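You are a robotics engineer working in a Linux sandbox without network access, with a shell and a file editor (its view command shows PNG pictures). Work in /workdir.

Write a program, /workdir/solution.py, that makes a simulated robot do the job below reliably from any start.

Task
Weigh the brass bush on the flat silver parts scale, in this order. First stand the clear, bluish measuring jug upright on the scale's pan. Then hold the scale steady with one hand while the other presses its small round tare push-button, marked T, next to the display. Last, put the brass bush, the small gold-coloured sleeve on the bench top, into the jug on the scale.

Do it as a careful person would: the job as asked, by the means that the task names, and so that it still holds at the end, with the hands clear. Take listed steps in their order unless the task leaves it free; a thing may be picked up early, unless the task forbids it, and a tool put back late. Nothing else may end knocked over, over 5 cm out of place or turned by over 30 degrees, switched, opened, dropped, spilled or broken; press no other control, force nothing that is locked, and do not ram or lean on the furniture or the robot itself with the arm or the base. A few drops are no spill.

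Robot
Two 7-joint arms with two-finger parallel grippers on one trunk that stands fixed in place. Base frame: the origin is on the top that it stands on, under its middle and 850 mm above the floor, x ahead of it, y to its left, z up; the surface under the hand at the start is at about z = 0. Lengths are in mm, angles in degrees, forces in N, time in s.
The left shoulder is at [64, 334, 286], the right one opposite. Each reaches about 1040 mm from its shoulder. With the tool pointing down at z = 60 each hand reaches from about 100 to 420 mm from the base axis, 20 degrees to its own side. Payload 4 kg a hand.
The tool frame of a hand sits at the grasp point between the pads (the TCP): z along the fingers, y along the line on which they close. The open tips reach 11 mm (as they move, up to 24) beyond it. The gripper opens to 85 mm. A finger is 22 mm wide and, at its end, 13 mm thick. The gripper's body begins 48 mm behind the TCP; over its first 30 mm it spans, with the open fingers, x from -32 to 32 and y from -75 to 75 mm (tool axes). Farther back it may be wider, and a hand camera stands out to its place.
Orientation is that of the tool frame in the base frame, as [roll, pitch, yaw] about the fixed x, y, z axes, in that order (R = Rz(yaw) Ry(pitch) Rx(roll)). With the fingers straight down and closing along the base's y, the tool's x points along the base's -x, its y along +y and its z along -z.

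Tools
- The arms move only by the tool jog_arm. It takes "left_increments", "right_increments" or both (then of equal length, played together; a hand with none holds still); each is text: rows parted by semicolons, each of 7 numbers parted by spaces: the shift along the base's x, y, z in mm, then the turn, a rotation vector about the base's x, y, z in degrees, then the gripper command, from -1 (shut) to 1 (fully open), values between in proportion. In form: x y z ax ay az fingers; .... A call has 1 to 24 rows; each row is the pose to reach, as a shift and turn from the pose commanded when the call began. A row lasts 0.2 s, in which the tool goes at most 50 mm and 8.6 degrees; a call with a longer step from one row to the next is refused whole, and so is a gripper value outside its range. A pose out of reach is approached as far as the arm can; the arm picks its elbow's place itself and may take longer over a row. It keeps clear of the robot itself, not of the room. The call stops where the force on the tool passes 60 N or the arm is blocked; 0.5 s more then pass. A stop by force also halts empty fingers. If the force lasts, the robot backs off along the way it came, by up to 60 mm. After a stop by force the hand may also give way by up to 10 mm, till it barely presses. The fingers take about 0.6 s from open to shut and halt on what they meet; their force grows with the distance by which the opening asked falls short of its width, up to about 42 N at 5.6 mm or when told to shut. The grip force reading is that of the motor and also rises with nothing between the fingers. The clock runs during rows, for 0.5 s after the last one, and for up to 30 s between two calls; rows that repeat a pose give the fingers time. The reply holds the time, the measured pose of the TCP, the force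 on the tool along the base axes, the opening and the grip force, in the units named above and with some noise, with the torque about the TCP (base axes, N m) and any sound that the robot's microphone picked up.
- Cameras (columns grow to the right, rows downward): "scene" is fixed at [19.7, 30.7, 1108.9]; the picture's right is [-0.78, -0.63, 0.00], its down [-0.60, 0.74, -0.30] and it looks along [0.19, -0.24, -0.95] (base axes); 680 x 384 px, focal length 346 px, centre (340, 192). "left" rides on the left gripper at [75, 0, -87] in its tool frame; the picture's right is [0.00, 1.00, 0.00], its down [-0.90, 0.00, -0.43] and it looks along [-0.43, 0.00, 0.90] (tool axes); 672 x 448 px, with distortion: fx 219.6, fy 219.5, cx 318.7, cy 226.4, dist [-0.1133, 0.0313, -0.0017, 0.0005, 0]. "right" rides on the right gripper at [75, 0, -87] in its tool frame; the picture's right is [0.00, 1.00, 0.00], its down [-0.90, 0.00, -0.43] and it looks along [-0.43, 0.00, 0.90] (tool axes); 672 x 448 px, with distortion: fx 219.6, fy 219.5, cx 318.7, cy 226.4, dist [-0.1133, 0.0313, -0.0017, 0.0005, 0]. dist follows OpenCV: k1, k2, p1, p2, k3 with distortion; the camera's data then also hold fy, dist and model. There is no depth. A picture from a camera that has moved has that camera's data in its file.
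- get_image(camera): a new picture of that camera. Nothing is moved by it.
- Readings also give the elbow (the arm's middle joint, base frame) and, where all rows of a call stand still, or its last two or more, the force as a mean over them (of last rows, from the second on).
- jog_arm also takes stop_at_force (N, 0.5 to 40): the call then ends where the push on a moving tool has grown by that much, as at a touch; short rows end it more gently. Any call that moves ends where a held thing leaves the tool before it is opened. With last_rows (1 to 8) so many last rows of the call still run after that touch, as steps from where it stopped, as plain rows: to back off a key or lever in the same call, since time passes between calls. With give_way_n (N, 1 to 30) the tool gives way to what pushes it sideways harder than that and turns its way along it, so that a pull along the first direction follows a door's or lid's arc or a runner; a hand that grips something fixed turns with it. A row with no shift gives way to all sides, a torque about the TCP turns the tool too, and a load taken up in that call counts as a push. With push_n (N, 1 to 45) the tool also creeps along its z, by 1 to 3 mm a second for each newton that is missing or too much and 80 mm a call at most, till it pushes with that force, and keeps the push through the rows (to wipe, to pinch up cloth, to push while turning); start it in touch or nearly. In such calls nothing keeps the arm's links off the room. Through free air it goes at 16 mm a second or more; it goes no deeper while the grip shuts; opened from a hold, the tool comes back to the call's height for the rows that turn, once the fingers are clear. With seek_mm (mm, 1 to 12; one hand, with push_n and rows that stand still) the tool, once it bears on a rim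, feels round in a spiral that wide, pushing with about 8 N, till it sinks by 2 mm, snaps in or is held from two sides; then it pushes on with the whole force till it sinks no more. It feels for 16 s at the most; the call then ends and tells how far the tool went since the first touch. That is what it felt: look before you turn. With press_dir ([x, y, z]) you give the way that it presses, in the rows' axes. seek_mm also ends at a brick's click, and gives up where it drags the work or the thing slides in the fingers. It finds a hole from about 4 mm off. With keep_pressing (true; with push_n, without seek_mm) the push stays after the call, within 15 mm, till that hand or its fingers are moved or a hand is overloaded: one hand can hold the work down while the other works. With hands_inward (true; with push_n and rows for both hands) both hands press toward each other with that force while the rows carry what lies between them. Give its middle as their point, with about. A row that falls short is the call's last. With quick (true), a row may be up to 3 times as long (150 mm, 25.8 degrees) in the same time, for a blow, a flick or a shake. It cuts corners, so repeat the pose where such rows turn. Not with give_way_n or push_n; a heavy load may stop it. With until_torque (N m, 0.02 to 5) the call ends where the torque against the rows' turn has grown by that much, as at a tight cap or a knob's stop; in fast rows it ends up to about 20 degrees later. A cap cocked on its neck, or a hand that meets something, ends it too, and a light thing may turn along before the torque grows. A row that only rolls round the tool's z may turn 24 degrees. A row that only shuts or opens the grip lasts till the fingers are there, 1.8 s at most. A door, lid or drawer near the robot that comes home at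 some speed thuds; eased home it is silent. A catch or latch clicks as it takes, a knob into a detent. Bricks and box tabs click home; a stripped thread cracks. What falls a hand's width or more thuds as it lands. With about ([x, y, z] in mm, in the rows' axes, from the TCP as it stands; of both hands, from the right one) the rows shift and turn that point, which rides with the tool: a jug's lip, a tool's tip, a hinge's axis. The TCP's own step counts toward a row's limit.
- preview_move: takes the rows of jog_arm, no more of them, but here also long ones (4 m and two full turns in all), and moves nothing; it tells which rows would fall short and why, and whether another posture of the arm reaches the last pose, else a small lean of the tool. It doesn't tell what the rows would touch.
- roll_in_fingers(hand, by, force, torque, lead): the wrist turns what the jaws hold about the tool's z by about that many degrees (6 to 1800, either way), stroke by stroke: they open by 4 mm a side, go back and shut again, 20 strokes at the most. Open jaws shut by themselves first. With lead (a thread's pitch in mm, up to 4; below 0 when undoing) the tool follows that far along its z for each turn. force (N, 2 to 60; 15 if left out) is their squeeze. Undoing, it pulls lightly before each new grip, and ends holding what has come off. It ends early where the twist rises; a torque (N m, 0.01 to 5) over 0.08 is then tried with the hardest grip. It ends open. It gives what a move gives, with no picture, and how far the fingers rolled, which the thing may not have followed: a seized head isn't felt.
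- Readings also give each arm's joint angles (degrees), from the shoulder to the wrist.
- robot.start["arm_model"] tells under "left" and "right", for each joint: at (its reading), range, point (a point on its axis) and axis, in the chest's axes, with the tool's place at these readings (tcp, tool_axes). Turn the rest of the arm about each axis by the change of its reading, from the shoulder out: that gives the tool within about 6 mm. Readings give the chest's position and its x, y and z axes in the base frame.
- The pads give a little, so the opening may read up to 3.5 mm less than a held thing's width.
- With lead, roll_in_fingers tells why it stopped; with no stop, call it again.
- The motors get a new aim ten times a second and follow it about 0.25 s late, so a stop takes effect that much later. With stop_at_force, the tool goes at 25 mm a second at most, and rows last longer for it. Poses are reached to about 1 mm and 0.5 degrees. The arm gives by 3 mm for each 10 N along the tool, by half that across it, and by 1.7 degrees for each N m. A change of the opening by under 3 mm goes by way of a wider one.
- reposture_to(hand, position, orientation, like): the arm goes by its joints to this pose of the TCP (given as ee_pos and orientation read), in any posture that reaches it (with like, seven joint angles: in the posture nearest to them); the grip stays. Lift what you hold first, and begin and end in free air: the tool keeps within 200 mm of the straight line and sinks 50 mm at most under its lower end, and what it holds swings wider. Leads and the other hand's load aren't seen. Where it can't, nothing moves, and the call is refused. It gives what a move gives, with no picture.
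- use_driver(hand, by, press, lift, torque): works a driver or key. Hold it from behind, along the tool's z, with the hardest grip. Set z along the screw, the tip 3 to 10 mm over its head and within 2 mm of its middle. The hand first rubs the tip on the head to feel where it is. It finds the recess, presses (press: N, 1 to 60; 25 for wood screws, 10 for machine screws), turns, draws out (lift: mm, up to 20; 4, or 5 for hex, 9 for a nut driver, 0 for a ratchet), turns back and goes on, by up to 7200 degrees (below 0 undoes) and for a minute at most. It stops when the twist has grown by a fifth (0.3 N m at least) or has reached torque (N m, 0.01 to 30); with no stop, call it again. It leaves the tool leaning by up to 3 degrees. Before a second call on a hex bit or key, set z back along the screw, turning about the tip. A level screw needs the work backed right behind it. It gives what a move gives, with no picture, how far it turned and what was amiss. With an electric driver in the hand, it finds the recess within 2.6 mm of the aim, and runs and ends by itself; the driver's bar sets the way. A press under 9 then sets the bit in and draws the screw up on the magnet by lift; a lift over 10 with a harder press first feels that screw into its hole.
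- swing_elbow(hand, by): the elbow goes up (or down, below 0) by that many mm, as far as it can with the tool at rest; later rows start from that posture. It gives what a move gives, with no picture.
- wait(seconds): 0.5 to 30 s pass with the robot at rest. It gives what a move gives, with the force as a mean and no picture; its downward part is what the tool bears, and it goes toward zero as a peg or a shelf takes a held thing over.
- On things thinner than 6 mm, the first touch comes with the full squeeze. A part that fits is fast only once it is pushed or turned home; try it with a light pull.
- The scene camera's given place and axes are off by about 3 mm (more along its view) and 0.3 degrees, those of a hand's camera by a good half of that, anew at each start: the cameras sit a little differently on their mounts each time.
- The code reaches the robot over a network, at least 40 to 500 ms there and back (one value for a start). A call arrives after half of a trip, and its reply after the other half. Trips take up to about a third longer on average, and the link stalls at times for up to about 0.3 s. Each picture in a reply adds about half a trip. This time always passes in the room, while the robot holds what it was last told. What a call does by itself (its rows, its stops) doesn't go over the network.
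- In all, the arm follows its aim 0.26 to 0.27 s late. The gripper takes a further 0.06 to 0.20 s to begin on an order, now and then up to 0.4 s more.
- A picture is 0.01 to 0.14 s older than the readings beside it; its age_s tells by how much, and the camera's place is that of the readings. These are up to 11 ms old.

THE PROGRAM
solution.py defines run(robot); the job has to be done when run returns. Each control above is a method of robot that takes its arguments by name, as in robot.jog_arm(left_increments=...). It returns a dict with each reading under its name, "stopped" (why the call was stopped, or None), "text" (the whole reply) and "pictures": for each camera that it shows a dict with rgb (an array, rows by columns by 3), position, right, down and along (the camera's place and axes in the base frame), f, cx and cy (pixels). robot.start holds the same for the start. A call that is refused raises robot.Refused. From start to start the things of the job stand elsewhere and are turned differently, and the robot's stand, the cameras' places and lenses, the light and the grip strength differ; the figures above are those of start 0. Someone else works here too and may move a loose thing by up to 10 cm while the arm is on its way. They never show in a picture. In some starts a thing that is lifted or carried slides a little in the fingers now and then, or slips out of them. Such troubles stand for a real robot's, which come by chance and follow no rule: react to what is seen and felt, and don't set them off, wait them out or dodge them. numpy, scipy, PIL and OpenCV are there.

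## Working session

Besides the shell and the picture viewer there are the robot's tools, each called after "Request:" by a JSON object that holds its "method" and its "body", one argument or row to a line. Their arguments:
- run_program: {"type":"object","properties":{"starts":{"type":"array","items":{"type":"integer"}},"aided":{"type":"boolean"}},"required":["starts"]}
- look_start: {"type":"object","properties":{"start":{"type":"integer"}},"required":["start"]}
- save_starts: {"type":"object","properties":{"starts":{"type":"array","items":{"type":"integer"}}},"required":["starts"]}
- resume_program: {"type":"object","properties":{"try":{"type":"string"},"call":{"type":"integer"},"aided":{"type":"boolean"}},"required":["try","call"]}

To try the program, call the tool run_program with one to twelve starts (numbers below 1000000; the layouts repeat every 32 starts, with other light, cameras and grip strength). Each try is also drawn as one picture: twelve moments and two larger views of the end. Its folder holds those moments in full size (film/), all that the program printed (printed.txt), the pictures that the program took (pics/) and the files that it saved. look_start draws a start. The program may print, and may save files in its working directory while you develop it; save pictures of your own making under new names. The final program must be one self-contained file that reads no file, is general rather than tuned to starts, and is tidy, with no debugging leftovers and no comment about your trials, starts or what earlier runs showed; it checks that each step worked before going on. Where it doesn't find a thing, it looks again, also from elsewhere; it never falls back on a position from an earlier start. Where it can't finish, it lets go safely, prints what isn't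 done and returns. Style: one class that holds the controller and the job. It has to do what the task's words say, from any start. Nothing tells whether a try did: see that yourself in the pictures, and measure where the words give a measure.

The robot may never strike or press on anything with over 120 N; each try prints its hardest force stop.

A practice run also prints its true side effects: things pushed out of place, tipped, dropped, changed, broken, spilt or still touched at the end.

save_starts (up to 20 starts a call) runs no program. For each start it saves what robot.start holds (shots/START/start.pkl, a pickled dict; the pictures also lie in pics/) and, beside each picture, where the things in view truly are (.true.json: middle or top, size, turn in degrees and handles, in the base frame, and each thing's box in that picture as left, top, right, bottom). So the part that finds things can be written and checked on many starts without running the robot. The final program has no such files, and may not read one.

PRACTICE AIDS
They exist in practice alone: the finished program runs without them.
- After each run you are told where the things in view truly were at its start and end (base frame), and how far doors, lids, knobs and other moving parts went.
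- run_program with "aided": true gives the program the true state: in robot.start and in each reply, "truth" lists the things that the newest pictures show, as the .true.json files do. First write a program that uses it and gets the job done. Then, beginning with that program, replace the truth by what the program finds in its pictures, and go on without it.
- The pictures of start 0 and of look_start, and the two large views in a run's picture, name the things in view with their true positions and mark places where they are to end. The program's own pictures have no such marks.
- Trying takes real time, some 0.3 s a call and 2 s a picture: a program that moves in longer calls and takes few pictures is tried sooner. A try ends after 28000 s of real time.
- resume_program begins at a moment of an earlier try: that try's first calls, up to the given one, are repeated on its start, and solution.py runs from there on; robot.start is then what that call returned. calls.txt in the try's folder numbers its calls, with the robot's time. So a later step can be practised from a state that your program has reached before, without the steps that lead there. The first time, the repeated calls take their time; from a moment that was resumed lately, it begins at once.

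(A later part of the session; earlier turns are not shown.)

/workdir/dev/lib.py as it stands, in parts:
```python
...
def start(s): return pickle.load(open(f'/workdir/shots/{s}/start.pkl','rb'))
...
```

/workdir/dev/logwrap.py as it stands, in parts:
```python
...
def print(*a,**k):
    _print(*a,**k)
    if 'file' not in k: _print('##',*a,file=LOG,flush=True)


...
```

```bash
cd /workdir; for r in 066_start5144 066_start6144 $(ls runs | grep 4098); do echo == $r; awk '{d=$2-p; p=$2; printf "%s:%s(%.1f) ", $1, substr($4,1,3), d}' runs/$r/calls.txt; echo; done; cat dev/logwrap.py dev/logrun.py dev/lg.sh dev/probe.py
```

```text
== 066_start5144
1:get(0.3) 2:get(0.8) 3:get(0.8) 4:jog(7.0) 5:rep(2.7) 6:rep(2.3) 7:rep(2.6) 8:rep(2.6) 9:rep(2.2) 10:get(0.4) 11:get(1.5) 12:get(0.7) 13:get(0.7) 14:rep(8.1) 15:rep(1.5) 16:get(0.4) 17:jog(3.1) 18:get(0.4) 19:jog(5.0) 20:get(0.4) 21:jog(2.8) 22:jog(1.6) 23:wai(2.6) 24:jog(6.0) 25:wai(1.4) 26:rep(1.8) 27:jog(5.9) 28:wai(1.4) 29:rep(1.7) 30:jog(6.0) 31:wai(1.4) 32:rep(1.6) 33:get(0.5) 34:jog(2.6) 35:jog(3.1) 36:get(0.4) 37:jog(2.9) 38:jog(2.3) 39:get(0.4) 40:get(0.8) 41:get(0.7) 42:jog(9.0) 43:jog(1.9) 44:rep(2.8) 45:rep(3.3) 46:rep(3.4) 47:rep(3.5) 48:rep(3.4) 49:get(0.4) 50:rep(4.5) 51:rep(3.1) 52:rep(3.1) 53:rep(3.0) 54:get(0.4) 55:rep(3.9) 56:get(0.4) 57:jog(3.2) 58:jog(2.7) 59:jog(2.6) 60:get(0.4) 61:jog(3.5) 62:jog(3.9) 63:jog(2.1) 64:wai(2.9) 65:jog(2.2) 66:jog(1.3) 67:jog(1.4) 68:get(0.4) 69:get(0.8) 70:get(0.8) 71:get(0.7) 72:jog(8.0) 73:rep(4.1) 74:rep(2.0) 75:rep(3.4) 76:rep(3.0) 77:rep(3.9) 78:rep(4.1) 79:rep(1.9) 80:get(0.4) 81:get(1.1) 82:get(0.7) 83:rep(3.0) 84:get(0.4) 85:jog(2.7) 86:get(0.4) 87:jog(3.2) 88:get(0.4) 89:jog(2.3) 90:jog(2.0) 91:jog(2.3) 92:rep(5.1) 93:rep(2.9) 94:rep(5.0) 95:get(0.4) 96:jog(2.1) 97:jog(5.2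) 98:jog(1.2) 99:jog(1.4) 100:jog(2.5) 101:get(0.4) 102:get(0.8) 103:get(0.7) 104:rep(6.8) 105:rep(2.0) 106:rep(3.2) 107:rep(3.2) 
== 066_start6144
1:get(0.3) 2:get(0.7) 3:get(0.6) 4:jog(6.8) 5:rep(2.9) 6:rep(2.7) 7:rep(4.3) 8:rep(4.3) 9:rep(2.2) 10:get(0.4) 11:jog(3.0) 12:get(0.5) 13:jog(5.1) 14:get(0.4) 15:jog(2.6) 16:jog(1.7) 17:wai(2.2) 18:jog(5.7) 19:wai(1.4) 20:jog(5.8) 21:wai(1.5) 22:jog(1.4) 23:wai(2.2) 24:jog(5.8) 25:wai(1.3) 26:jog(5.7) 27:wai(1.6) 28:jog(2.6) 29:jog(1.5) 30:jog(2.0) 31:get(0.4) 32:get(0.7) 33:get(0.7) 34:jog(6.3) 35:rep(1.7) 36:rep(1.4) 37:get(0.4) 38:jog(3.1) 39:get(0.4) 40:jog(5.0) 41:get(0.4) 42:jog(2.7) 43:jog(1.6) 44:wai(2.4) 45:jog(6.7) 46:wai(1.4) 47:rep(1.6) 48:jog(6.6) 49:wai(1.5) 50:rep(1.6) 51:jog(6.6) 52:wai(1.5) 53:rep(1.5) 54:get(0.4) 55:jog(2.6) 56:jog(2.8) 57:get(0.3) 58:jog(2.9) 59:jog(2.3) 60:get(0.4) 61:get(0.7) 62:get(0.7) 63:jog(9.2) 64:jog(1.6) 65:rep(8.6) 66:rep(3.0) 67:get(0.4) 68:rep(4.4) 69:rep(4.0) 70:rep(2.2) 71:rep(2.4) 72:rep(1.4) 73:get(0.5) 74:rep(3.7) 75:get(0.5) 76:jog(3.1) 77:jog(3.0) 78:jog(2.4) 79:get(0.5) 80:jog(3.4) 81:jog(4.0) 82:jog(2.0) 83:wai(3.0) 84:jog(2.2) 85:jog(1.3) 86:jog(1.6) 87:get(0.4) 88:get(0.7) 89:rep(4.4) 90:rep(3.2) 91:rep(2.2) 92:rep(1.9) 93:rep(2.3) 94:get(0.4) 95:get(0.8) 96:get(0.6) 97:get(0.7) 98:jog(8.9) 99:rep(3.7) 100:rep(4.3) 101:rep(3.2) 102:rep(3.3) 103:get(0.3) 104:rep(3.7) 105:get(0.5) 106:jog(2.6) 107:get(0.4) 108:jog(3.2) 109:get(0.4) 110:jog(2.7) 111:jog(1.2) 112:jog(2.4) 113:jog(1.0) 114:get(0.4) 115:get(0.8) 116:get(0.7) 117:jog(8.3) 118:rep(2.1) 119:get(0.4) 120:jog(2.5) 121:get(0.4) 122:jog(3.2) 123:get(0.4) 124:jog(2.3) 125:jog(1.0) 126:jog(1.6) 127:rep(3.1) 128:rep(2.0) 129:get(0.4) 130:get(0.7) 131:get(0.7) 132:jog(9.4) 133:rep(2.1) 134:get(0.4) 135:rep(2.9) 136:get(0.4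) 137:jog(2.8) 138:get(0.4) 139:jog(3.3) 140:get(0.3) 141:jog(2.2) 142:jog(1.2) 143:jog(1.4) 144:rep(4.1) 145:rep(1.5) 146:rep(1.6) 147:get(0.4) 148:jog(2.2) 149:jog(5.1) 150:jog(1.3) 151:jog(1.3) 152:jog(2.5) 153:get(0.5) 154:get(0.7) 155:get(0.7) 156:rep(7.8) 157:rep(2.3) 158:rep(3.0) 159:rep(3.8) 
== 058_start4098
1:get(0.1) 2:get(0.3) 3:get(0.2) 4:jog(5.3) 5:rep(2.6) 6:rep(2.4) 7:rep(3.2) 8:rep(1.9) 9:get(0.1) 10:jog(2.3) 11:get(0.1) 12:jog(1.8) 13:get(0.1) 14:get(0.2) 15:get(0.2) 16:rep(5.8) 17:rep(1.7) 18:get(0.1) 19:jog(2.4) 20:get(0.1) 21:jog(4.2) 22:get(0.1) 23:jog(2.2) 24:jog(1.2) 25:wai(1.8) 26:jog(6.4) 27:wai(1.1) 28:rep(1.4) 29:jog(6.2) 30:wai(1.1) 31:rep(1.2) 32:jog(6.4) 33:wai(1.1) 34:rep(1.1) 35:get(0.1) 36:jog(1.9) 37:jog(2.6) 38:get(0.1) 39:jog(2.4) 40:jog(2.0) 41:get(0.1) 42:get(0.4) 43:get(0.2) 44:jog(6.9) 45:jog(1.2) 46:rep(3.7) 47:rep(2.7) 48:rep(2.1) 49:get(0.1) 50:rep(2.3) 51:rep(1.8) 52:rep(2.3) 53:get(0.1) 54:rep(2.9) 55:get(0.2) 56:jog(2.2) 57:jog(2.7) 58:jog(2.2) 59:get(0.1) 60:jog(2.3) 61:jog(3.8) 62:jog(1.8) 63:wai(2.6) 64:jog(1.8) 65:jog(1.0) 66:jog(1.2) 67:get(0.1) 68:get(0.3) 69:get(0.2) 70:get(0.2) 71:jog(4.9) 72:rep(2.6) 73:rep(3.0) 74:rep(2.7) 75:rep(2.0) 76:rep(2.3) 77:rep(2.3) 78:get(0.1) 79:rep(3.6) 80:get(0.1) 81:jog(2.0) 82:get(0.1) 83:jog(2.5) 84:get(0.1) 85:jog(1.6) 86:jog(0.8) 87:jog(1.2) 88:rep(2.6) 89:rep(2.4) 90:rep(3.2) 91:get(0.1) 92:jog(1.3) 93:jog(4.8) 94:jog(0.9) 95:jog(1.2) 96:jog(2.2) 97:get(0.1) 98:get(0.2) 99:get(0.2) 100:rep(5.6) 101:rep(2.5) 
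== 059_start4098
1:get(0.1) 2:get(0.2) 3:get(0.3) 4:jog(5.6) 5:rep(2.7) 6:rep(2.4) 7:rep(3.1) 8:rep(1.9) 9:get(0.1) 10:jog(2.4) 11:get(0.1) 12:jog(4.4) 13:get(0.1) 14:jog(2.2) 15:jog(1.2) 16:wai(1.9) 17:jog(5.4) 18:wai(1.1) 19:rep(1.2) 20:jog(5.4) 21:wai(1.1) 22:rep(1.2) 23:jog(5.4) 24:wai(1.1) 25:rep(1.1) 26:get(0.2) 27:jog(1.7) 28:jog(2.6) 29:get(0.1) 30:jog(2.3) 31:jog(2.0) 32:get(0.1) 33:get(0.2) 34:get(0.2) 35:jog(7.3) 36:jog(1.2) 37:rep(3.4) 38:rep(2.9) 39:get(0.1) 40:rep(2.7) 41:rep(1.8) 42:rep(3.1) 43:get(0.1) 44:rep(3.5) 45:get(0.1) 46:jog(2.5) 47:jog(2.6) 48:jog(2.3) 49:get(0.0) 50:jog(2.7) 51:jog(3.7) 52:jog(1.8) 53:wai(2.6) 54:jog(1.9) 55:jog(1.0) 56:jog(1.2) 57:get(0.1) 58:get(0.2) 59:get(0.2) 60:get(0.2) 61:jog(5.7) 62:rep(2.3) 63:rep(2.8) 64:rep(2.7) 65:rep(2.9) 66:rep(2.3) 67:rep(2.3) 68:get(0.1) 69:rep(3.7) 70:get(0.1) 71:jog(2.0) 72:get(0.1) 73:jog(2.6) 74:get(0.1) 75:jog(1.6) 76:jog(0.8) 77:jog(1.2) 78:rep(2.6) 79:rep(2.5) 80:rep(1.3) 81:rep(2.5) 82:get(0.1) 83:jog(1.5) 84:jog(4.8) 85:jog(1.3) 86:jog(1.2) 87:jog(2.2) 88:get(0.1) 89:get(0.2) 90:get(0.2) 91:rep(6.5) 92:rep(1.7) 93:get(0.1) 
== 060_start4098
1:get(0.1) 2:get(0.3) 3:get(0.2) 4:jog(5.3) 5:rep(2.6) 6:rep(2.4) 7:rep(3.1) 8:rep(1.9) 9:get(0.1) 10:jog(2.4) 11:get(0.1) 12:jog(1.7) 13:get(0.1) 14:get(0.2) 15:get(0.2) 16:rep(5.7) 17:rep(1.6) 18:get(0.1) 19:jog(2.3) 20:get(0.1) 21:jog(4.3) 22:get(0.0) 23:jog(2.2) 24:jog(1.2) 25:wai(1.8) 26:jog(6.4) 27:wai(1.0) 28:rep(1.1) 29:jog(6.1) 30:wai(1.1) 31:rep(1.2) 32:jog(6.3) 33:wai(1.1) 34:rep(1.1) 35:get(0.1) 36:jog(1.9) 37:jog(2.7) 38:get(0.0) 39:jog(2.4) 40:jog(2.0) 41:get(0.1) 42:get(0.4) 43:get(0.2) 44:jog(6.9) 45:jog(1.2) 46:rep(3.1) 47:rep(2.7) 48:rep(1.2) 49:get(0.1) 50:rep(2.4) 51:rep(1.8) 52:rep(2.2) 53:get(0.1) 54:rep(2.9) 55:get(0.2) 56:jog(2.2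) 57:jog(2.7) 58:jog(2.2) 59:get(0.0) 60:jog(2.3) 61:jog(3.8) 62:jog(1.7) 63:wai(2.6) 64:jog(1.8) 65:jog(1.0) 66:jog(1.2) 
== 061_start4098
1:get(0.1) 2:get(0.3) 3:get(0.2) 4:jog(5.3) 5:rep(2.6) 6:rep(2.4) 7:rep(3.2) 8:rep(1.9) 9:get(0.1) 10:jog(2.3) 11:get(0.1) 12:jog(1.8) 13:get(0.1) 14:get(0.2) 15:get(0.2) 16:rep(5.8) 17:rep(1.7) 18:get(0.1) 19:jog(2.4) 20:get(0.1) 21:jog(4.2) 22:get(0.1) 23:jog(2.2) 24:jog(1.2) 25:wai(1.8) 26:jog(6.4) 27:wai(1.1) 28:rep(1.4) 29:jog(6.2) 30:wai(1.1) 31:rep(1.2) 32:jog(6.4) 33:wai(1.1) 34:rep(1.1) 35:get(0.1) 36:jog(1.9) 37:jog(2.6) 38:get(0.1) 39:jog(2.4) 40:jog(2.0) 41:get(0.1) 42:get(0.4) 43:get(0.2) 44:jog(6.9) 45:jog(1.2) 46:rep(3.7) 47:rep(2.7) 48:rep(2.1) 49:get(0.1) 50:rep(2.3) 51:rep(1.8) 52:rep(2.3) 53:get(0.1) 54:rep(2.9) 55:get(0.2) 56:jog(2.2) 57:jog(2.7) 58:jog(2.2) 59:get(0.1) 60:jog(2.3) 61:jog(3.8) 62:jog(1.8) 63:wai(2.6) 64:jog(1.8) 65:jog(1.0) 66:jog(-1.5) 67:get(0.1) 68:get(0.3) 69:get(0.2) 70:get(0.1) 71:jog(5.0) 72:rep(2.6) 73:rep(2.8) 74:rep(2.6) 75:rep(2.1) 76:rep(2.2) 77:rep(2.3) 78:get(0.1) 79:rep(3.7) 80:get(0.0) 81:jog(1.9) 82:get(0.1) 83:jog(2.6) 84:get(0.1) 85:jog(1.6) 86:jog(0.8) 87:jog(1.2) 88:rep(2.5) 89:rep(2.4) 90:rep(3.2) 91:get(0.1) 92:jog(1.3) 93:jog(4.8) 
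== 062_start4098
1:get(0.1) 2:get(0.2) 3:get(0.3) 4:jog(5.6) 5:rep(2.7) 6:rep(2.3) 7:rep(3.2) 8:rep(1.8) 9:get(0.1) 10:jog(2.4) 11:get(0.1) 12:jog(4.4) 13:get(0.0) 14:jog(2.3) 15:jog(1.2) 16:wai(1.9) 17:jog(5.4) 18:wai(1.0) 19:rep(1.1) 20:jog(5.5) 21:wai(1.0) 22:rep(1.2) 23:jog(5.4) 24:wai(1.1) 25:rep(1.1) 26:get(0.1) 27:jog(1.8) 28:jog(2.6) 29:get(0.1) 30:jog(2.2) 31:jog(2.0) 32:get(0.1) 33:get(0.3) 34:get(0.2) 35:jog(6.9) 36:jog(1.1) 37:rep(3.4) 38:rep(2.8) 39:get(0.0) 40:rep(2.7) 41:rep(1.8) 42:rep(3.1) 43:get(0.1) 44:rep(3.5) 45:get(0.0) 46:jog(2.5) 47:jog(2.7) 48:jog(2.2) 49:get(0.1) 50:jog(2.6) 51:jog(3.8) 52:jog(1.9) 53:wai(2.5) 54:jog(1.8) 55:jog(1.0) 56:jog(1.3) 57:get(0.0) 58:get(0.2) 59:get(0.3) 60:get(0.1) 61:jog(5.7) 62:rep(2.4) 63:rep(3.0) 64:rep(2.7) 65:rep(2.8) 66:rep(2.3) 67:rep(2.4) 68:get(0.0) 69:rep(3.7) 70:get(0.1) 71:jog(2.0) 72:get(0.1) 73:jog(2.6) 74:get(0.0) 75:jog(1.7) 76:jog(0.8) 77:jog(1.2) 78:rep(2.6) 79:rep(2.5) 80:rep(1.2) 81:rep(2.6) 82:get(0.0) 83:jog(1.5) 84:jog(4.8) 85:jog(1.3) 86:jog(1.2) 87:jog(1.0) 88:jog(1.2) 89:jog(1.2) 90:jog(1.2) 91:jog(1.0) 92:jog(1.0) 93:jog(1.0) 94:jog(1.2) 95:jog(1.0) 96:jog(1.2) 97:jog(1.2) 98:jog(1.4) 99:jog(1.0) 100:jog(1.0) 101:jog(1.0) 102:jog(1.0) 103:jog(1.0) 104:jog(1.0) 105:jog(1.0) 106:jog(1.0) 107:jog(1.0) 108:jog(1.0) 109:jog(1.2) 110:jog(1.0) 111:jog(1.0) 112:jog(1.2) 113:jog(1.6) 114:jog(1.1) 115:jog(1.0) 116:jog(1.0) 117:jog(1.0) 118:jog(1.0) 119:jog(1.2) 120:jog(1.2) 121:jog(1.2) 122:jog(1.0) 123:jog(1.4) 124:jog(1.0) 125:jog(1.0) 126:jog(1.2) 127:jog(1.0) 128:jog(1.0) 129:jog(1.0) 130:jog(1.2) 131:jog(1.1) 132:jog(0.9) 133:jog(1.1) 134:jog(1.2) 135:jog(1.0) 136:jog(1.1) 137:jog(1.3) 138:jog(1.0) 139:jog(1.2) 140:jog(1.2) 141:jog(1.2) 142:jog(1.0) 143:jog(1.2) 


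LOG=open('log.txt','w')
def log(*a): print(*a,file=LOG,flush=True)
_print=print
def print(*a,**k):
    _print(*a,**k)
    if 'file' not in k: _print('##',*a,file=LOG,flush=True)


class LogRobot:
    """Dev only: logs every call, keeps the truth."""
    def __init__(s,robot):
        s.r=robot; s.start=robot.start; s.Refused=robot.Refused; s.T={}; s.n=0; s.shots=[]; s.upd(robot.start,'start'); s.state=robot.start
    def upd(s,r,tag):
        t=r.get('truth'); s.seen=set()
        if t:
            for x in (t['things'] if isinstance(t,dict) else t):
                n=x['name']; s.seen.add(n)
                if n in('measuring jug','parts scale','brass bush') and n in s.T and (np.abs(np.subtract(x['centre'],s.T[n]['centre'])).max()>2 or x['tilt']!=s.T[n]['tilt']): log('      truth',n,x['centre'],x['yaw'],x['tilt'])
                if n in('measuring jug','parts scale','brass bush') and n in s.T and np.abs(np.subtract(x['centre'],s.T[n]['centre']))[:2].max()>12 and x['centre'][2]==s.T[n]['centre'][2] and x['foot_top_z'][0]<20: print(s.n,'MOVED',n,s.T[n]['centre'],x['centre'],x['yaw']-s.T[n]['yaw'])
                s.T[n]=x
    def __getattr__(s,name):
        f=getattr(s.r,name)
        def call(**kw):
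            import time
            s.n+=1; t0=time.process_time()
            try: r=f(**kw)
            except s.Refused as e:
                log(s.n,name,'REFUSED',str(e)[:300],kw); raise
            h=kw.get('hand') or ('left' if 'left_increments' in kw else 'right' if 'right_increments' in kw else None)
            extra={k:v for k,v in r.items() if not k.startswith(('left_','right_','chest','stopped')) and k not in('text','t','truth','pictures','taken') and 'allow a turn' not in k}
            I=lambda v:'['+' '.join('%d'%round(a) for a in v)+']'
            if name=='get_image': log(s.n,'pic',kw['camera'])
            elif h:
                dq=' dq=%d'%np.abs(np.subtract(kw['like'],r[h+'_joint angles'])).max() if 'like' in kw else ''
                log(s.n,'t%.0f'%r['t'],name[:3],h[0],I(r[h+'_ee_pos']),'q',I(r[h+'_joint angles'])+dq,'F',I(r[h+'_contact_force']),'w',r[h+'_gripper_width'],('STOP '+r['stopped'][:90] if 'as much as was asked' not in r['stopped'] else 'touch') if r['stopped'] else '',extra or '')
            else: log(s.n,name,r['left_mean force'],r['right_mean force'],extra or '')
            if name!='get_image' and name!='preview_move': s.state=r
            s.upd(r,name)
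            if r.get('heard') and 'click' not in r['heard']: print(s.n,'heard',r['heard'])
            if name=='get_image':
                s.shots.append(dict(n=s.n,camera=kw['camera'],pic=r['pictures'][kw['camera']],state={k:v for k,v in s.state.items() if k.startswith(('left_','right_'))},truth={k:s.T[k] for k in ('measuring jug','jug','parts scale','brass bush') if k in s.T},seen=sorted(s.seen),tag=getattr(s,'tag',None) if 'tag' in s.__dict__ else None))
            return r
        return call
    def save(s):
        import pickle
        for x in s.shots:
            if 'rgb' in x['pic']: x['pic']=dict(x['pic']); x['pic']['png']=cv2.imencode('.png',x['pic'].pop('rgb'))[1]
        pickle.dump(s.shots,open('shots.pkl','wb'))


class Logged(BushWeigher):
    def spot(s,names,cameras):
        s.robot.tag='+'.join(names); r=super().spot(names,cameras)
        log('   spot',list(names),list(cameras),r,{n:s.places[n].round().astype(int).tolist() for n in names if n in s.places},'lost',sorted(s.lost)); return r
    def mind_jug(s,hand):
        n=len(s.robot.shots); b=s.places.get('jug')
        try: super().mind_jug(hand)
        finally:
            for x in s.robot.shots[n:]: x['tag']='mind'; x['hand']=hand
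            if b is not None: log('   MIND',len(s.robot.shots)-n,'pics, shift %.0f'%apart(b,s.places['jug']),'yaw %.0f'%wrap(b[3]-s.places['jug'][3]))
    def display_is_zero(s):
        s.robot.tag='display0'; return super().display_is_zero()
    def lookouts(s,points):
        for h in super().lookouts(points): print('lookout',h,s.robot.tag); yield h
    def hold_scale(s,hand,pose):
        y=within_thing(s.places['scale'],pose[:3])[1]
        if y>0: print('rear hold')
        super().hold_scale(hand,pose)

_rd=read_display
def read_display(view,scale):
    r=_rd(view,scale); log('   display',r); return r

def run(robot):
    r=LogRobot(robot); w=Logged(r)
    try:
        w.run(); r.tag='end'
        r.get_image(camera='scene')
    finally:
        r.save(); np.savez_compressed('clutter.npz',empty=w.empty,filled=w.filled)
#!/bin/bash
grep -v " pic \|MIND\|spot \['jug'\]" /workdir/runs/$1/log.txt | sed "s/'scale': [^]]*\], //; s/'jug': [^]]*\], //; s/spot \[[^]]*\]/spot/; s/{'[a-z]* hand out of reach, approached as far as the arm can'//; s/it found no way there; nothing moved//; s/\([0-9]\.[0-9]\)[0-9]*/\1/g" | cut -c1-175


def run(robot):
    w=BushWeigher(robot); w.opening={h:0.0 for h in HANDS}
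    w.spot(LOCATORS,CAMERAS); w.places['jug']=np.array([266.,138,18,-63]); w.places.pop('bush',None)
    hand='left'; col=np.array([60.,330,0]); a=0.
    first=True
    for flip,lean in ((0,24),(0,36),(0,48),(0,60),(0,72),(180,-24),(180,-36)):
        yaw=a+180+flip
        start=make_pose(col+150*heading(a)+[0,0,100],yaw,0.,float(lean))
        w.set_opening(hand,62.)
        cost,j=w.rate_poses(hand,start[None],0.,w.tool(hand),w.parked_partner(hand),start=w.joints(hand))
        if not np.isfinite(cost[0]): print(flip,lean,'no posture'); continue
        try: w.travel({hand:j[0,0]})
        except RuntimeError as e: print(flip,lean,e); continue
        for op in (0.,44.,62.):
            w.set_opening(hand,op); out=[]
            for z in (31.,91.):
                here=w.pose(hand)[:3]
                pts=[col+r*heading(a)+[0,0,z] for r in (140,100,50)]
                txt=';'.join(' '.join('%.2f'%v for v in (*(p-here),0,0,0,2*op/85-1)) for p in pts)
                r=robot.preview_move(**{hand+'_increments':txt})
                if first: print(r); first=False
                out.append(r['text'].replace('\n',' ')[:230])
            print(flip,lean,op,out)
```

View /workdir/runs/066_start5144/film.png

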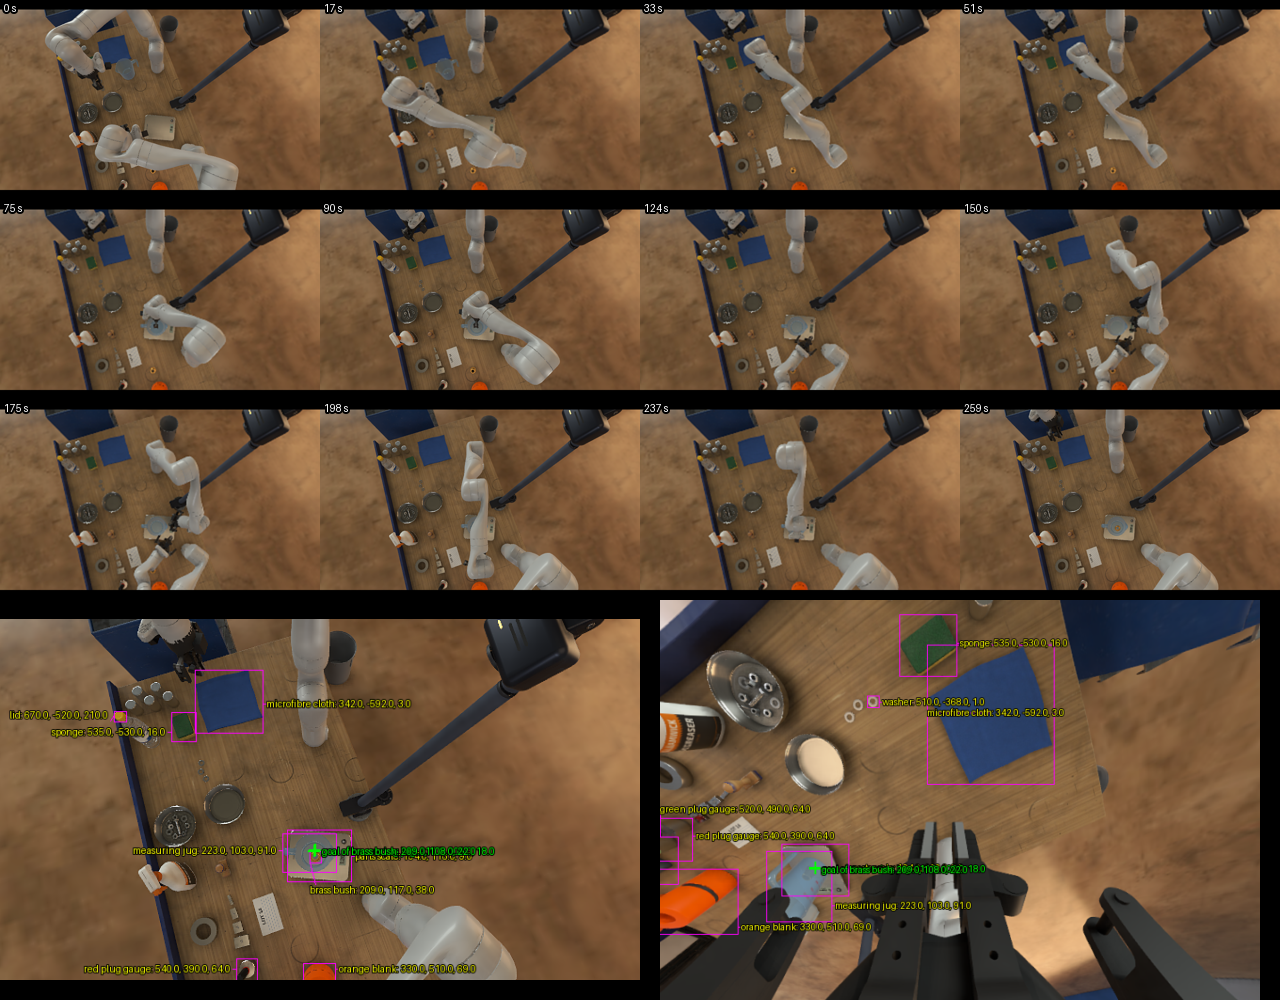

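```bash
cd /workdir; cat > solution.py <<'E'
def run(robot):
    s=robot.start
    print('stopped:',s.get('stopped'),'| heard',s.get('heard'))
    for h in ('left','right'): print(h,s.get(h+'_ee_pos'),s.get(h+'_orientation'),s.get(h+'_contact_force'),s.get(h+'_gripper_width'),s.get(h+'_grip_force'))
E
cat runs/06[012]_start4098/printed.txt | cut -c1-220 | head -40
```

```text
121.5 None [-0.2, 0.9, 0.3] [-1.3, 0.6, -0.4] [384.6, -525.4, 77.6] None
168.2 None [-0.2, 0.9, 0.3] [-1.6, 0.3, -1.6] [274.5, -544.4, 109.7] None
109.5 33.7 33.9 [0.0, -0.1, -0.9] 0.1  [[248.0, -547.0, 91.0]]
109.5 35 35.2 [0.4, -0.7, -0.4] 0.1  [[248.0, -547.0, 91.0]]
109.4 36.5 36.2 [0.3, -0.7, 0.7] 0.2  [[248.0, -547.0, 91.0]]
109.3 38 38.0 [0.2, 0.3, 0.1] 0.2  [[248.0, -547.0, 91.0]]
109.4 40 39.4 [0.4, -0.3, -0.1] 0.0  [[247.0, -547.0, 91.0]]
109.2 42 40.7 [0.1, 0.0, -0.7] 0.0  [[247.0, -547.0, 91.0]]
108.8 45 41.9 [-0.1, 0.6, -0.4] 0.0  [[247.0, -547.0, 91.0]]
113.1 33.7 33.5 [0.0, 1.1, -0.7] 0.0  [[247.0, -547.0, 91.0]]
113.0 35 35.5 [0.5, 1.0, -0.1] 0.1  [[247.0, -547.0, 91.0]]
112.9 36.5 36.6 [0.6, 0.2, -1.0] 0.1  [[247.0, -547.0, 91.0]]
112.8 38 38.4 [0.1, 0.0, 0.1] 0.0  [[247.0, -547.0, 91.0]]
113.7 40 40.4 [0.4, 0.9, -0.2] 0.0  [[247.0, -547.0, 91.0]]
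113.6 42 41.0 [0.1, 0.1, -0.4] 0.1  [[247.0, -547.0, 91.0]]
113.2 45 42.2 [-0.7, 0.1, -1.7] 0.1  [[247.0, -546.0, 91.0]]
117.1 33.7 34.1 [1.1, 0.5, -0.1] 0.0  [[247.0, -546.0, 91.0]]
117.0 35 35.1 [-0.1, 1.2, 0.5] 0.0  [[247.0, -546.0, 91.0]]
116.9 36.5 36.1 [-0.4, 0.1, 0.2] 0.0  [[247.0, -546.0, 91.0]]
116.9 38 38.1 [0.6, -0.6, -0.9] 0.0  [[247.0, -546.0, 91.0]]
117.6 40 40.1 [1.3, -0.8, -0.5] 0.0  [[247.0, -546.0, 91.0]]
117.5 42 41.3 [0.2, 0.0, 0.4] 0.0  [[247.0, -546.0, 91.0]]
117.1 45 43.6 [-1.0, 0.7, -1.9] 0.0  [[247.0, -546.0, 91.0]]
121.3 33.7 33.4 [-0.1, 0.1, -0.2] 0.1  [[247.0, -546.0, 91.0]]
121.3 35 35.7 [0.7, 0.2, -0.1] 0.1  [[247.0, -546.0, 91.0]]
121.3 36.5 36.4 [0.0, -0.1, 0.2] 0.0  [[247.0, -546.0, 91.0]]
121.3 38 38.4 [-0.6, 0.2, 0.5] 0.0  [[247.0, -546.0, 91.0]]
121.3 40 40.5 [0.3, 0.0, 0.5] 0.0  [[247.0, -546.0, 91.0]]
121.3 42 41.9 [0.4, -1.0, 0.1] 0.0  [[248.0, -546.0, 91.0]]
121.1 45 43.5 [1.0, -0.1, 0.4] 0.0  [[247.0, -546.0, 91.0]]
```

Request:
{"method": "resume_program", "body": {
  "try": "066_start5144",
  "call": 98
}}

```text
start 5144: the program ran to its end; ended at 230 s after 0 calls; force stops 0; side effects: none; picture: runs/067_start5144/film.png
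truly, at the start (base frame, mm): measuring jug middle [274.0, -362.0, 73.0], turned -166.0 degrees; parts scale pan top [210.0, 109.0, 18.0], turned -114.0 degrees; parts scale middle [194.0, 116.0, 9.0], turned -114.0 degrees; parts scale tare button middle [93.0, 101.0, 19.0], slid to -0.0 (shut 0.0, open 2.0); brass bush middle [331.0, 375.0, 16.0], turned 129.0 degrees; jug top [288.0, -358.0, 4.0], turned -166.0 degrees; spray degreaser trigger middle [657.0, 64.0, 225.0], turned to -0.0 degrees (shut 0.0, open 20.0); steel parts dish middle [460.0, -170.0, 21.0], turned -90.0 degrees; inspection card middle [430.0, 250.0, 1.0], turned -90.0 degrees; rubber stamp middle [530.0, 50.0, 39.0], turned -90.0 degrees; washer middle [510.0, -300.0, 1.0], turned -90.0 degrees; ten millimetre gauge block middle [540.0, 161.0, 5.0], turned -83.0 degrees; twenty millimetre gauge block middle [540.0, 209.0, 5.0], turned -87.0 degrees; washer middle [521.0, -334.0, 1.0], turned -90.0 degrees; nut middle [615.0, -142.0, 18.0], turned -121.0 degrees; washer middle [622.0, -173.0, 15.0], turned 128.0 degrees
truly, at the end (base frame, mm): measuring jug middle [223.0, 102.0, 91.0], turned -22.0 degrees; parts scale pan top [210.0, 109.0, 18.0], turned -114.0 degrees; parts scale middle [194.0, 116.0, 9.0], turned -114.0 degrees; parts scale tare button middle [93.0, 101.0, 19.0], slid to -0.0 (shut 0.0, open 2.0); brass bush middle [210.0, 118.0, 38.0], turned -32.0 degrees; jug top [210.0, 108.0, 22.0], turned -22.0 degrees; inspection card middle [430.0, 250.0, 1.0], turned -90.0 degrees; orange blank middle [330.0, 510.0, 69.0], turned 30.0 degrees; rubber stamp middle [530.0, 50.0, 39.0], turned -90.0 degrees; ten millimetre gauge block middle [540.0, 161.0, 5.0], turned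 -83.0 degrees; twenty millimetre gauge block middle [540.0, 209.0, 5.0], turned -87.0 degrees; thirty millimetre gauge block middle [540.0, 257.0, 5.0], turned -91.0 degrees; steel parts dish middle [460.0, -170.0, 21.0], turned -90.0 degrees; green plug gauge middle [520.0, 490.0, 64.0], turned -90.0 degrees; fifty millimetre gauge block middle [540.0, 305.0, 5.0], turned -95.0 degrees; red plug gauge middle [540.0, 390.0, 64.0], turned -90.0 degrees
truly, parts that move: parts scale tare button slides from 0 (shut) to 2 (open) mm: -0 at the start, -0 to 1.6 on the way, -0 at the end; spray degreaser trigger turns from 0 (shut) to 20 (open) degrees: -0 at the start, -0 to -0 on the way, -0 at the end
stopped: None | heard None
left [345.4, 461.5, 396.7] [-179.9, 0.0, -109.0] [0.2, 0.4, -0.8] 0.1 28.9
right [206.5, 110.4, 109.4] [-179.8, 0.2, 69.1] [1.1, -0.2, -0.7] 34.0 0.0
```

Request:
{"method": "resume_program", "body": {
  "try": "066_start5144",
  "call": 107
}}

```text
start 5144: the program ran to its end; ended at 251 s after 0 calls; force stops 0; side effects: none; picture: runs/068_start5144/film.png
truly, at the start (base frame, mm): measuring jug middle [274.0, -362.0, 73.0], turned -166.0 degrees; parts scale pan top [210.0, 109.0, 18.0], turned -114.0 degrees; parts scale middle [194.0, 116.0, 9.0], turned -114.0 degrees; parts scale tare button middle [93.0, 101.0, 19.0], slid to -0.0 (shut 0.0, open 2.0); brass bush middle [331.0, 375.0, 16.0], turned 129.0 degrees; jug top [288.0, -358.0, 4.0], turned -166.0 degrees; spray degreaser trigger middle [657.0, 64.0, 225.0], turned to -0.0 degrees (shut 0.0, open 20.0); steel parts dish middle [460.0, -170.0, 21.0], turned -90.0 degrees; inspection card middle [430.0, 250.0, 1.0], turned -90.0 degrees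; rubber stamp middle [530.0, 50.0, 39.0], turned -90.0 degrees; washer middle [510.0, -300.0, 1.0], turned -90.0 degrees; ten millimetre gauge block middle [540.0, 161.0, 5.0], turned -83.0 degrees; twenty millimetre gauge block middle [540.0, 209.0, 5.0], turned -87.0 degrees; washer middle [521.0, -334.0, 1.0], turned -90.0 degrees; nut middle [615.0, -142.0, 18.0], turned -121.0 degrees; washer middle [622.0, -173.0, 15.0], turned 128.0 degrees
truly, at the end (base frame, mm): measuring jug middle [223.0, 102.0, 91.0], turned -22.0 degrees; parts scale pan top [210.0, 109.0, 18.0], turned -114.0 degrees; parts scale middle [194.0, 116.0, 9.0], turned -114.0 degrees; brass bush middle [210.0, 118.0, 38.0], turned -32.0 degrees; jug top [210.0, 108.0, 22.0], turned -22.0 degrees; orange blank middle [330.0, 510.0, 69.0], turned 30.0 degrees; lid middle [670.0, -520.0, 210.0], turned -90.0 degrees; green plug gauge middle [520.0, 490.0, 64.0], turned -90.0 degrees; red plug gauge middle [540.0, 390.0, 64.0], turned -90.0 degrees; microfibre cloth middle [342.0, -592.0, 3.0]; sponge middle [535.0, -530.0, 16.0]; washer middle [510.0, -368.0, 1.0], turned -90.0 degrees
truly, parts that move: parts scale tare button slides from 0 (shut) to 2 (open) mm: -0 at the start, -0 to -0 on the way, -0 at the end; spray degreaser trigger turns from 0 (shut) to 20 (open) degrees: -0 at the start, -0 to -0 on the way, -0 at the end
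stopped: None | heard None
left [345.4, 461.5, 396.7] [-179.9, 0.0, -109.0] [0.2, 0.4, -0.8] 0.0 28.9
right [345.5, -461.9, 396.7] [-179.8, -0.1, -28.4] [0.0, 0.1, -0.6] 10.0 0.2
```

```bash
cd /workdir; ls runs/067_start5144 runs/067_start5144/pics | head -20; diff <(cut -d' ' -f1,2,4 runs/066_start5144/calls.txt) <(cut -d' ' -f1,2,4 runs/067_start5144/calls.txt) | head -40; tail -3 runs/067_start5144/calls.txt
```

```text
runs/067_start5144:
calls.txt
film
film.png
printed.txt
solution.py
5,107c5,98
< 5 11.6 reposture_to
< 6 13.9 reposture_to
< 7 16.5 reposture_to
< 8 19.1 reposture_to
< 9 21.3 reposture_to
< 10 21.7 get_image
< 11 23.2 get_image
< 12 23.9 get_image
< 13 24.6 get_image
< 14 32.7 reposture_to
< 15 34.2 reposture_to
< 16 34.6 get_image
< 17 37.7 jog_arm
< 18 38.1 get_image
< 19 43.1 jog_arm
< 20 43.5 get_image
< 21 46.3 jog_arm
< 22 47.9 jog_arm
< 23 50.5 wait
< 24 56.5 jog_arm
< 25 57.9 wait
< 26 59.7 reposture_to
< 27 65.6 jog_arm
< 28 67.0 wait
< 29 68.7 reposture_to
< 30 74.7 jog_arm
< 31 76.1 wait
< 32 77.7 reposture_to
< 33 78.2 get_image
< 34 80.8 jog_arm
< 35 83.9 jog_arm
< 36 84.3 get_image
< 37 87.2 jog_arm
< 38 89.5 jog_arm
< 39 89.9 get_image
< 40 90.7 get_image
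< 41 91.4 get_image
< 42 100.4 jog_arm
< 43 102.3 jog_arm
96 223.8 s jog_arm
97 228.9 s jog_arm
98 230.3 s jog_armls: cannot access 'runs/067_start5144/pics': No such file or directory
```

```bash
cd /workdir; cp dev/final_f.py solution.py; python3 - <<'E'
import glob,numpy as np,re
rows={}
for d in sorted(glob.glob('runs/058_*')+glob.glob('runs/06[3-6]_*')):
    L=[l.split() for l in open(d+'/calls.txt')]
    t=np.array([0]+[float(l[1]) for l in L]); dur=np.diff(t); k=''.join(l[3][0] for l in L)
    lat=np.median([dur[i] for i in range(1,len(k)) if k[i]=='g' and k[i-1]!='g'])
    m=list(re.finditer('gjjjjj+ggg',k))[-1]
    rel=dur[m.start()+1:m.end()-3]-lat
    m=list(re.finditer('gjjjgjjjwjjj',k))
    tare=dur[m[-1].start()+1:m[-1].end()]-lat if m else []
    m=list(re.finditer('gjgjgjjj[rg]',k)); b=dur[m[-1].start()+1:m[-1].end()-1]-lat if m else []
    m=list(re.finditer('gjjgjjggg',k)); s=dur[m[-1].start()+1:m[-1].end()-3]-lat if m else []
    f=lambda a:' '.join('%.1f'%x for x in a if x>0.15)
    print(d[-4:],'*' if d[5:] in('058_start4098','066_start5144','066_start6144') else ' ','%.2f'%lat,'| set',f(s),'| tare',f(tare),'| bush',f(b),'| rel',f(rel))
E
```

```text
4096   0.20 | set 2.0 2.5 2.0 2.0 | tare 2.5 2.7 2.1 2.6 3.5 1.7 2.5 1.8 0.9 1.1 | bush 2.2 2.6 2.3 0.7 1.2 | rel 1.6 4.7 1.2 0.9 2.1
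4097   0.40 | set 1.7 2.5 2.2 1.9 | tare 2.4 2.5 2.1 2.6 3.5 1.7 2.5 1.7 0.8 1.1 | bush 2.0 2.7 2.1 0.7 1.1 | rel 1.4 4.7 1.1 0.9 2.1
4098 * 0.10 | set 1.8 2.5 2.3 1.9 | tare 2.1 2.6 2.1 2.2 3.7 1.7 2.5 1.7 0.9 1.1 | bush 1.9 2.4 1.5 0.7 1.1 | rel 1.2 4.7 0.8 1.1 2.1
4099   0.30 | set 1.8 2.5 2.0 1.7 | tare 2.2 2.7 2.2 2.5 3.3 1.8 2.6 1.7 1.0 1.0 | bush 2.2 2.9 2.4 0.8 1.3 | rel 1.5 4.9 1.0 0.9 2.2
4100   0.35 | set 1.7 2.7 2.4 1.9 | tare 2.3 2.4 2.2 0.2 2.5 3.5 1.7 2.6 1.8 1.1 1.1 | bush 2.0 2.7 0.2 1.7 0.7 1.1 | rel 1.4 4.7 1.2 1.0 2.2
4101   0.40 | set 1.9 2.7 2.2 2.0 | tare 2.5 2.7 2.4 2.6 3.5 1.7 2.6 1.7 1.0 1.0 | bush 2.2 2.8 1.7 0.7 1.3 | rel 1.6 4.7 0.9 1.1 2.1
4102   0.10 | set 1.6 2.6 2.1 1.9 | tare 2.4 2.5 2.1 2.6 3.4 1.7 2.5 1.7 0.9 0.9 | bush 1.8 2.4 1.9 0.7 1.1 | rel 1.3 4.7 0.9 1.1 2.1
4103   0.10 | set 1.9 2.6 2.3 1.9 | tare 2.1 2.6 2.1 2.6 3.5 1.7 2.5 1.7 0.9 1.2 | bush 1.9 2.4 1.5 0.8 1.1 | rel 1.3 4.8 0.9 0.9 2.1
4104   0.40 | set 1.9 2.7 2.1 1.9 | tare 2.5 2.7 2.1 2.7 3.5 1.7 2.5 1.7 1.1 1.0 | bush 2.1 2.7 1.7 0.7 1.2 | rel 1.5 4.7 1.2 1.0 2.1
4105   0.10 | set 1.7 2.6 2.0 2.0 | tare 2.6 2.7 2.1 2.5 3.5 1.7 2.5 1.8 0.9 1.0 | bush 1.9 2.6 1.5 0.8 1.1 | rel 1.4 4.8 1.1 1.0 2.2
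4106   0.20 | set 1.8 2.5 2.3 1.9 | tare 2.4 2.7 2.1 2.7 3.5 1.7 2.6 1.7 1.0 1.0 | bush 2.1 2.5 1.6 0.7 1.2 | rel 1.6 4.8 1.1 1.2 2.1
4107   0.20 | set 1.7 2.6 2.3 1.8 | tare 2.5 2.7 2.1 2.4 3.2 1.7 2.4 1.7 0.9 1.1 | bush 2.0 2.5 1.6 0.8 1.1 | rel 1.4 4.7 0.9 1.1 2.1
4108   0.10 | set 1.8 2.3 2.2 1.9 | tare 2.1 2.4 2.1 2.7 3.6 1.7 2.5 1.7 0.9 0.9 | bush 2.1 2.6 2.2 0.7 1.1 | rel 1.5 4.7 0.9 1.1 2.1
4109   0.10 | set 2.0 2.4 2.2 1.8 | tare 2.0 2.5 2.1 2.3 3.3 1.7 2.4 1.7 0.9 1.1 | bush 1.9 2.5 1.6 0.7 1.0 | rel 1.4 4.7 1.1 1.0 2.1
4110   0.10 | set 1.8 2.5 2.1 1.9 | tare 2.2 2.5 2.0 2.7 3.5 1.6 2.5 1.7 0.9 1.1 | bush 1.8 2.5 1.4 0.8 1.1 | rel 1.4 4.7 1.5 1.1 2.1
4111   0.30 | set 1.8 2.5 2.5 1.9 | tare 2.4 2.6 2.2 2.9 3.4 1.8 2.6 1.7 0.9 1.0 | bush 2.2 2.7 1.7 0.8 1.1 | rel 1.5 4.8 1.5 1.1 2.1
4112   0.30 | set 1.5 2.5 1.9 1.9 | tare 2.5 2.7 2.1 2.6 3.5 1.7 2.5 1.7 1.2 0.9 | bush 2.1 2.7 2.2 0.7 1.1 | rel 1.5 4.7 1.2 0.9 2.1
4113   0.20 | set 2.0 2.6 2.1 1.9 | tare 2.3 2.4 2.1 2.6 3.3 1.8 2.5 1.7 1.2 0.9 | bush 2.1 2.8 2.0 0.7 1.1 | rel 1.9 4.9 1.1 1.2 2.1
4114   0.30 | set 1.9 2.5 2.1 1.9 | tare 2.2 2.5 2.1 2.8 3.5 1.7 2.5 1.7 0.9 1.1 | bush 2.0 2.5 2.2 0.7 1.1 | rel 1.5 4.7 0.9 1.1 2.1
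4115   0.10 | set 1.9 1.4 2.1 1.7 | tare 2.7 2.6 2.1 2.8 3.4 1.7 2.5 1.7 1.0 1.1 | bush 1.9 2.4 1.6 0.8 1.2 | rel 1.6 4.7 1.1 1.3 2.2
4116   0.20 | set 1.9 2.8 2.3 1.9 | tare 2.2 2.8 2.1 2.7 3.2 1.8 2.4 1.8 0.9 1.2 | bush 2.1 2.8 1.7 0.7 1.2 | rel 1.6 4.7 1.2 1.1 2.1
4117   0.00 | set 1.8 2.2 1.9 1.8 | tare 2.4 2.9 2.3 2.4 3.6 1.7 2.6 1.8 1.0 1.2 | bush 2.0 2.7 1.7 0.8 1.2 | rel 1.6 4.7 1.0 1.2 2.2
4118   0.10 | set 1.8 2.6 2.0 1.7 | tare 2.4 2.7 2.0 2.7 3.8 1.7 2.4 1.8 0.9 1.2 | bush 2.0 2.6 2.1 0.7 1.1 | rel 1.5 4.8 1.1 1.1 2.1
4119   0.20 | set 1.7 2.7 2.1 1.9 | tare 2.4 2.6 2.0 2.7 3.5 1.6 2.5 1.7 0.8 1.1 | bush 2.0 2.7 1.6 0.7 1.1 | rel 1.5 4.7 0.9 0.9 2.1
4120   0.20 | set 1.6 2.4 2.2 1.7 | tare 2.6 2.6 2.2 2.7 3.4 1.7 2.5 1.7 1.0 0.9 | bush 2.0 2.7 2.2 1.5 1.3 | rel 1.6 4.7 1.6 1.2 2.1
4121   0.30 | set 1.9 2.3 2.3 1.7 | tare 2.5 2.5 2.1 2.9 3.6 1.7 2.5 1.7 0.9 1.2 | bush 2.2 2.6 2.1 0.7 1.1 | rel 1.6 4.7 1.0 0.9 2.1
4122   0.20 | set 1.8 2.5 2.0 1.9 | tare 2.4 2.5 2.1 2.5 3.3 1.7 2.5 1.7 0.9 1.1 | bush 2.0 2.6 1.8 0.9 1.1 | rel 1.5 4.7 0.8 0.9 2.1
4123   0.20 | set 2.0 2.6 2.3 1.9 | tare 2.5 2.6 2.2 2.5 3.5 1.7 2.5 1.6 1.0 1.1 | bush 2.1 2.6 2.2 1.4 1.9 | rel 1.5 4.7 0.9 1.1 2.1
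4124   0.10 | set 2.0 2.7 2.1 1.9 | tare  | bush 1.9 2.6 1.6 0.7 1.1 | rel 1.5 4.7 1.6 0.9 2.1
4125   0.40 | set 1.7 2.4 2.2 1.8 | tare 2.3 2.6 2.1 2.7 3.5 1.6 2.5 1.7 0.9 1.0 | bush 2.1 2.7 1.6 0.7 1.1 | rel 1.5 4.7 0.9 1.5 2.1
4126   0.30 | set 2.1 1.8 2.1 1.7 | tare 2.5 2.7 2.2 2.8 3.4 1.7 2.5 1.8 0.9 0.9 | bush 2.1 2.8 2.4 0.7 1.1 | rel 1.7 4.7 0.9 1.2 2.1
4127   0.10 | set 1.6 1.4 2.4 1.6 | tare 2.3 2.5 2.1 2.6 3.4 1.7 2.4 1.7 0.9 1.1 | bush 1.9 2.6 1.6 0.7 1.1 | rel 1.6 4.9 1.1 0.9 2.1
5122   0.10 | set 1.8 2.6 2.3 2.0 | tare 2.5 2.7 2.2 2.8 3.9 1.8 2.5 1.8 1.0 1.2 | bush 2.1 2.8 1.8 0.8 1.2 | rel 1.6 5.0 1.9 1.0 2.2
5125   0.10 | set 1.7 2.5 2.0 1.9 | tare  | bush 2.0 2.7 1.7 0.8 1.2 | rel 1.6 4.7 1.5 1.1 2.2
5129   0.10 | set 1.9 2.5 2.2 2.0 | tare 2.3 2.7 2.1 2.6 3.3 1.7 2.5 1.7 0.9 1.1 | bush 2.0 2.6 1.6 0.8 1.0 | rel 1.5 4.7 1.1 0.9 2.1
5130   0.20 | set 1.5 2.6 2.2 1.9 | tare 2.6 2.5 2.1 2.7 3.3 1.7 2.5 1.7 1.0 0.9 | bush 2.2 2.7 2.5 1.4 2.0 | rel 2.0 4.7 1.3 0.9 2.1
5136   0.30 | set 1.8 2.7 2.0 1.9 | tare 2.7 2.5 2.1 2.9 3.2 1.7 2.4 1.7 1.1 0.8 | bush 2.1 2.6 1.7 0.7 1.1 | rel 1.5 4.7 0.9 1.1 2.1
5137   0.30 | set 1.9 2.4 2.0 1.9 | tare 2.4 2.5 2.1 2.6 3.4 1.7 2.5 1.6 1.1 0.9 | bush 2.1 2.7 1.7 0.7 1.1 | rel 1.6 4.6 0.9 1.1 2.1
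5143   0.10 | set 1.7 1.1 1.9 1.7 | tare 2.3 2.6 2.1 2.6 3.5 1.7 2.5 1.7 0.9 1.1 | bush 2.0 2.6 2.1 0.7 1.1 | rel 1.4 4.7 1.1 1.1 2.1
5144   0.40 | set 1.9 2.7 2.1 2.0 | tare 2.7 2.4 2.1 3.0 3.5 1.7 2.5 1.7 1.0 0.9 | bush 2.1 2.7 1.8 0.7 1.2 | rel 1.6 4.8 0.9 1.0 2.1
5145   0.20 | set 2.0 2.5 2.5 1.9 | tare 2.4 2.7 2.2 2.8 3.8 1.7 2.6 1.7 1.1 1.1 | bush 2.1 2.8 1.8 0.7 1.2 | rel 1.5 4.7 1.0 1.1 2.1
5148   0.10 | set 1.6 2.4 2.1 1.7 | tare 2.5 2.6 2.1 2.5 3.4 1.7 2.5 1.7 0.8 1.1 | bush 2.0 2.6 2.1 0.7 1.1 | rel 1.5 4.6 1.5 1.0 2.1
5150   0.20 | set 1.7 2.2 2.4 1.6 | tare  | bush 2.0 2.7 1.8 0.7 1.1 | rel 1.5 4.7 1.1 0.9 2.0
5151   0.30 | set 1.9 2.5 2.3 1.9 | tare 2.8 2.7 2.1 2.9 3.5 1.8 2.5 1.7 1.0 0.9 | bush 2.2 2.7 2.4 0.8 1.3 | rel 1.5 4.8 1.1 1.2 2.1
5144 * 0.40 | set 2.2 2.7 2.5 1.9 | tare 2.8 2.3 2.2 3.1 3.5 1.7 2.5 1.8 0.9 1.0 | bush 2.3 2.8 1.9 1.6 1.9 | rel 1.7 4.8 0.8 1.0 2.1
6144 * 0.40 | set 2.2 2.4 2.5 1.9 | tare 2.7 2.6 2.0 3.0 3.6 1.6 2.6 1.8 0.9 1.2 | bush 2.4 2.9 1.8 0.8 1.0 | rel 1.8 4.7 0.9 0.9 2.1
6145   0.20 | set 2.3 2.6 2.4 1.8 | tare 2.5 2.6 2.1 2.9 3.7 1.7 2.5 1.6 1.1 1.1 | bush 2.1 2.7 1.7 0.8 1.1 | rel 1.6 4.9 1.1 1.1 2.1
6146   0.20 | set 2.0 2.2 2.2 1.7 | tare 2.8 2.6 2.1 2.9 3.6 1.9 2.4 1.7 0.9 1.1 | bush 2.2 2.7 2.2 0.7 1.1 | rel 1.5 4.7 1.4 0.9 2.1
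6147   0.20 | set 2.0 2.8 2.5 2.0 | tare 2.6 2.6 2.2 2.9 3.4 1.8 2.5 1.7 1.0 0.9 | bush 2.2 2.8 2.3 0.9 1.2 | rel 1.8 4.8 1.0 1.2 2.1
6148   0.10 | set 2.0 2.6 2.2 1.9 | tare 2.9 2.7 2.1 2.6 3.2 1.7 2.5 1.7 0.9 1.1 | bush 2.1 2.9 1.7 1.5 1.3 | rel 1.5 4.9 0.9 0.9 2.1
6149   0.20 | set 2.1 2.8 2.3 2.0 | tare 2.8 2.7 2.2 3.0 3.3 1.8 2.5 1.9 0.9 1.2 | bush 2.1 2.8 2.4 0.7 1.2 | rel 1.7 4.8 1.3 1.1 2.2
6150   0.10 | set 1.9 2.8 2.3 1.9 | tare 2.7 2.5 2.0 2.8 3.5 1.7 2.6 1.7 0.9 0.8 | bush 2.0 2.7 1.6 0.7 1.1 | rel 1.6 4.7 0.9 1.0 2.1
6151   0.10 | set 1.9 2.6 2.3 1.9 | tare 2.6 2.5 2.1 2.8 3.2 1.6 2.5 1.7 0.9 1.1 | bush 2.1 2.5 2.1 0.6 1.1 | rel 1.6 4.6 1.1 1.1 2.1
6152   0.10 | set 1.8 2.7 2.4 1.8 | tare 2.7 2.6 2.1 2.9 3.3 1.7 2.6 1.7 1.1 1.0 | bush 2.1 2.6 1.7 0.7 1.1 | rel 1.7 4.7 1.1 1.0 2.1
6153   0.20 | set 2.2 2.6 2.6 1.9 | tare 2.8 2.6 2.1 3.2 3.4 1.7 2.5 1.7 1.0 0.9 | bush 2.1 2.8 1.8 0.7 1.2 | rel 1.7 4.7 1.0 1.1 2.3
6154   0.10 | set 2.4 2.6 2.3 2.0 | tare 2.8 2.3 2.2 3.0 3.3 1.8 2.5 1.8 0.9 1.0 | bush 2.2 2.7 2.2 0.8 1.1 | rel 1.7 4.8 0.9 1.2 2.1
```

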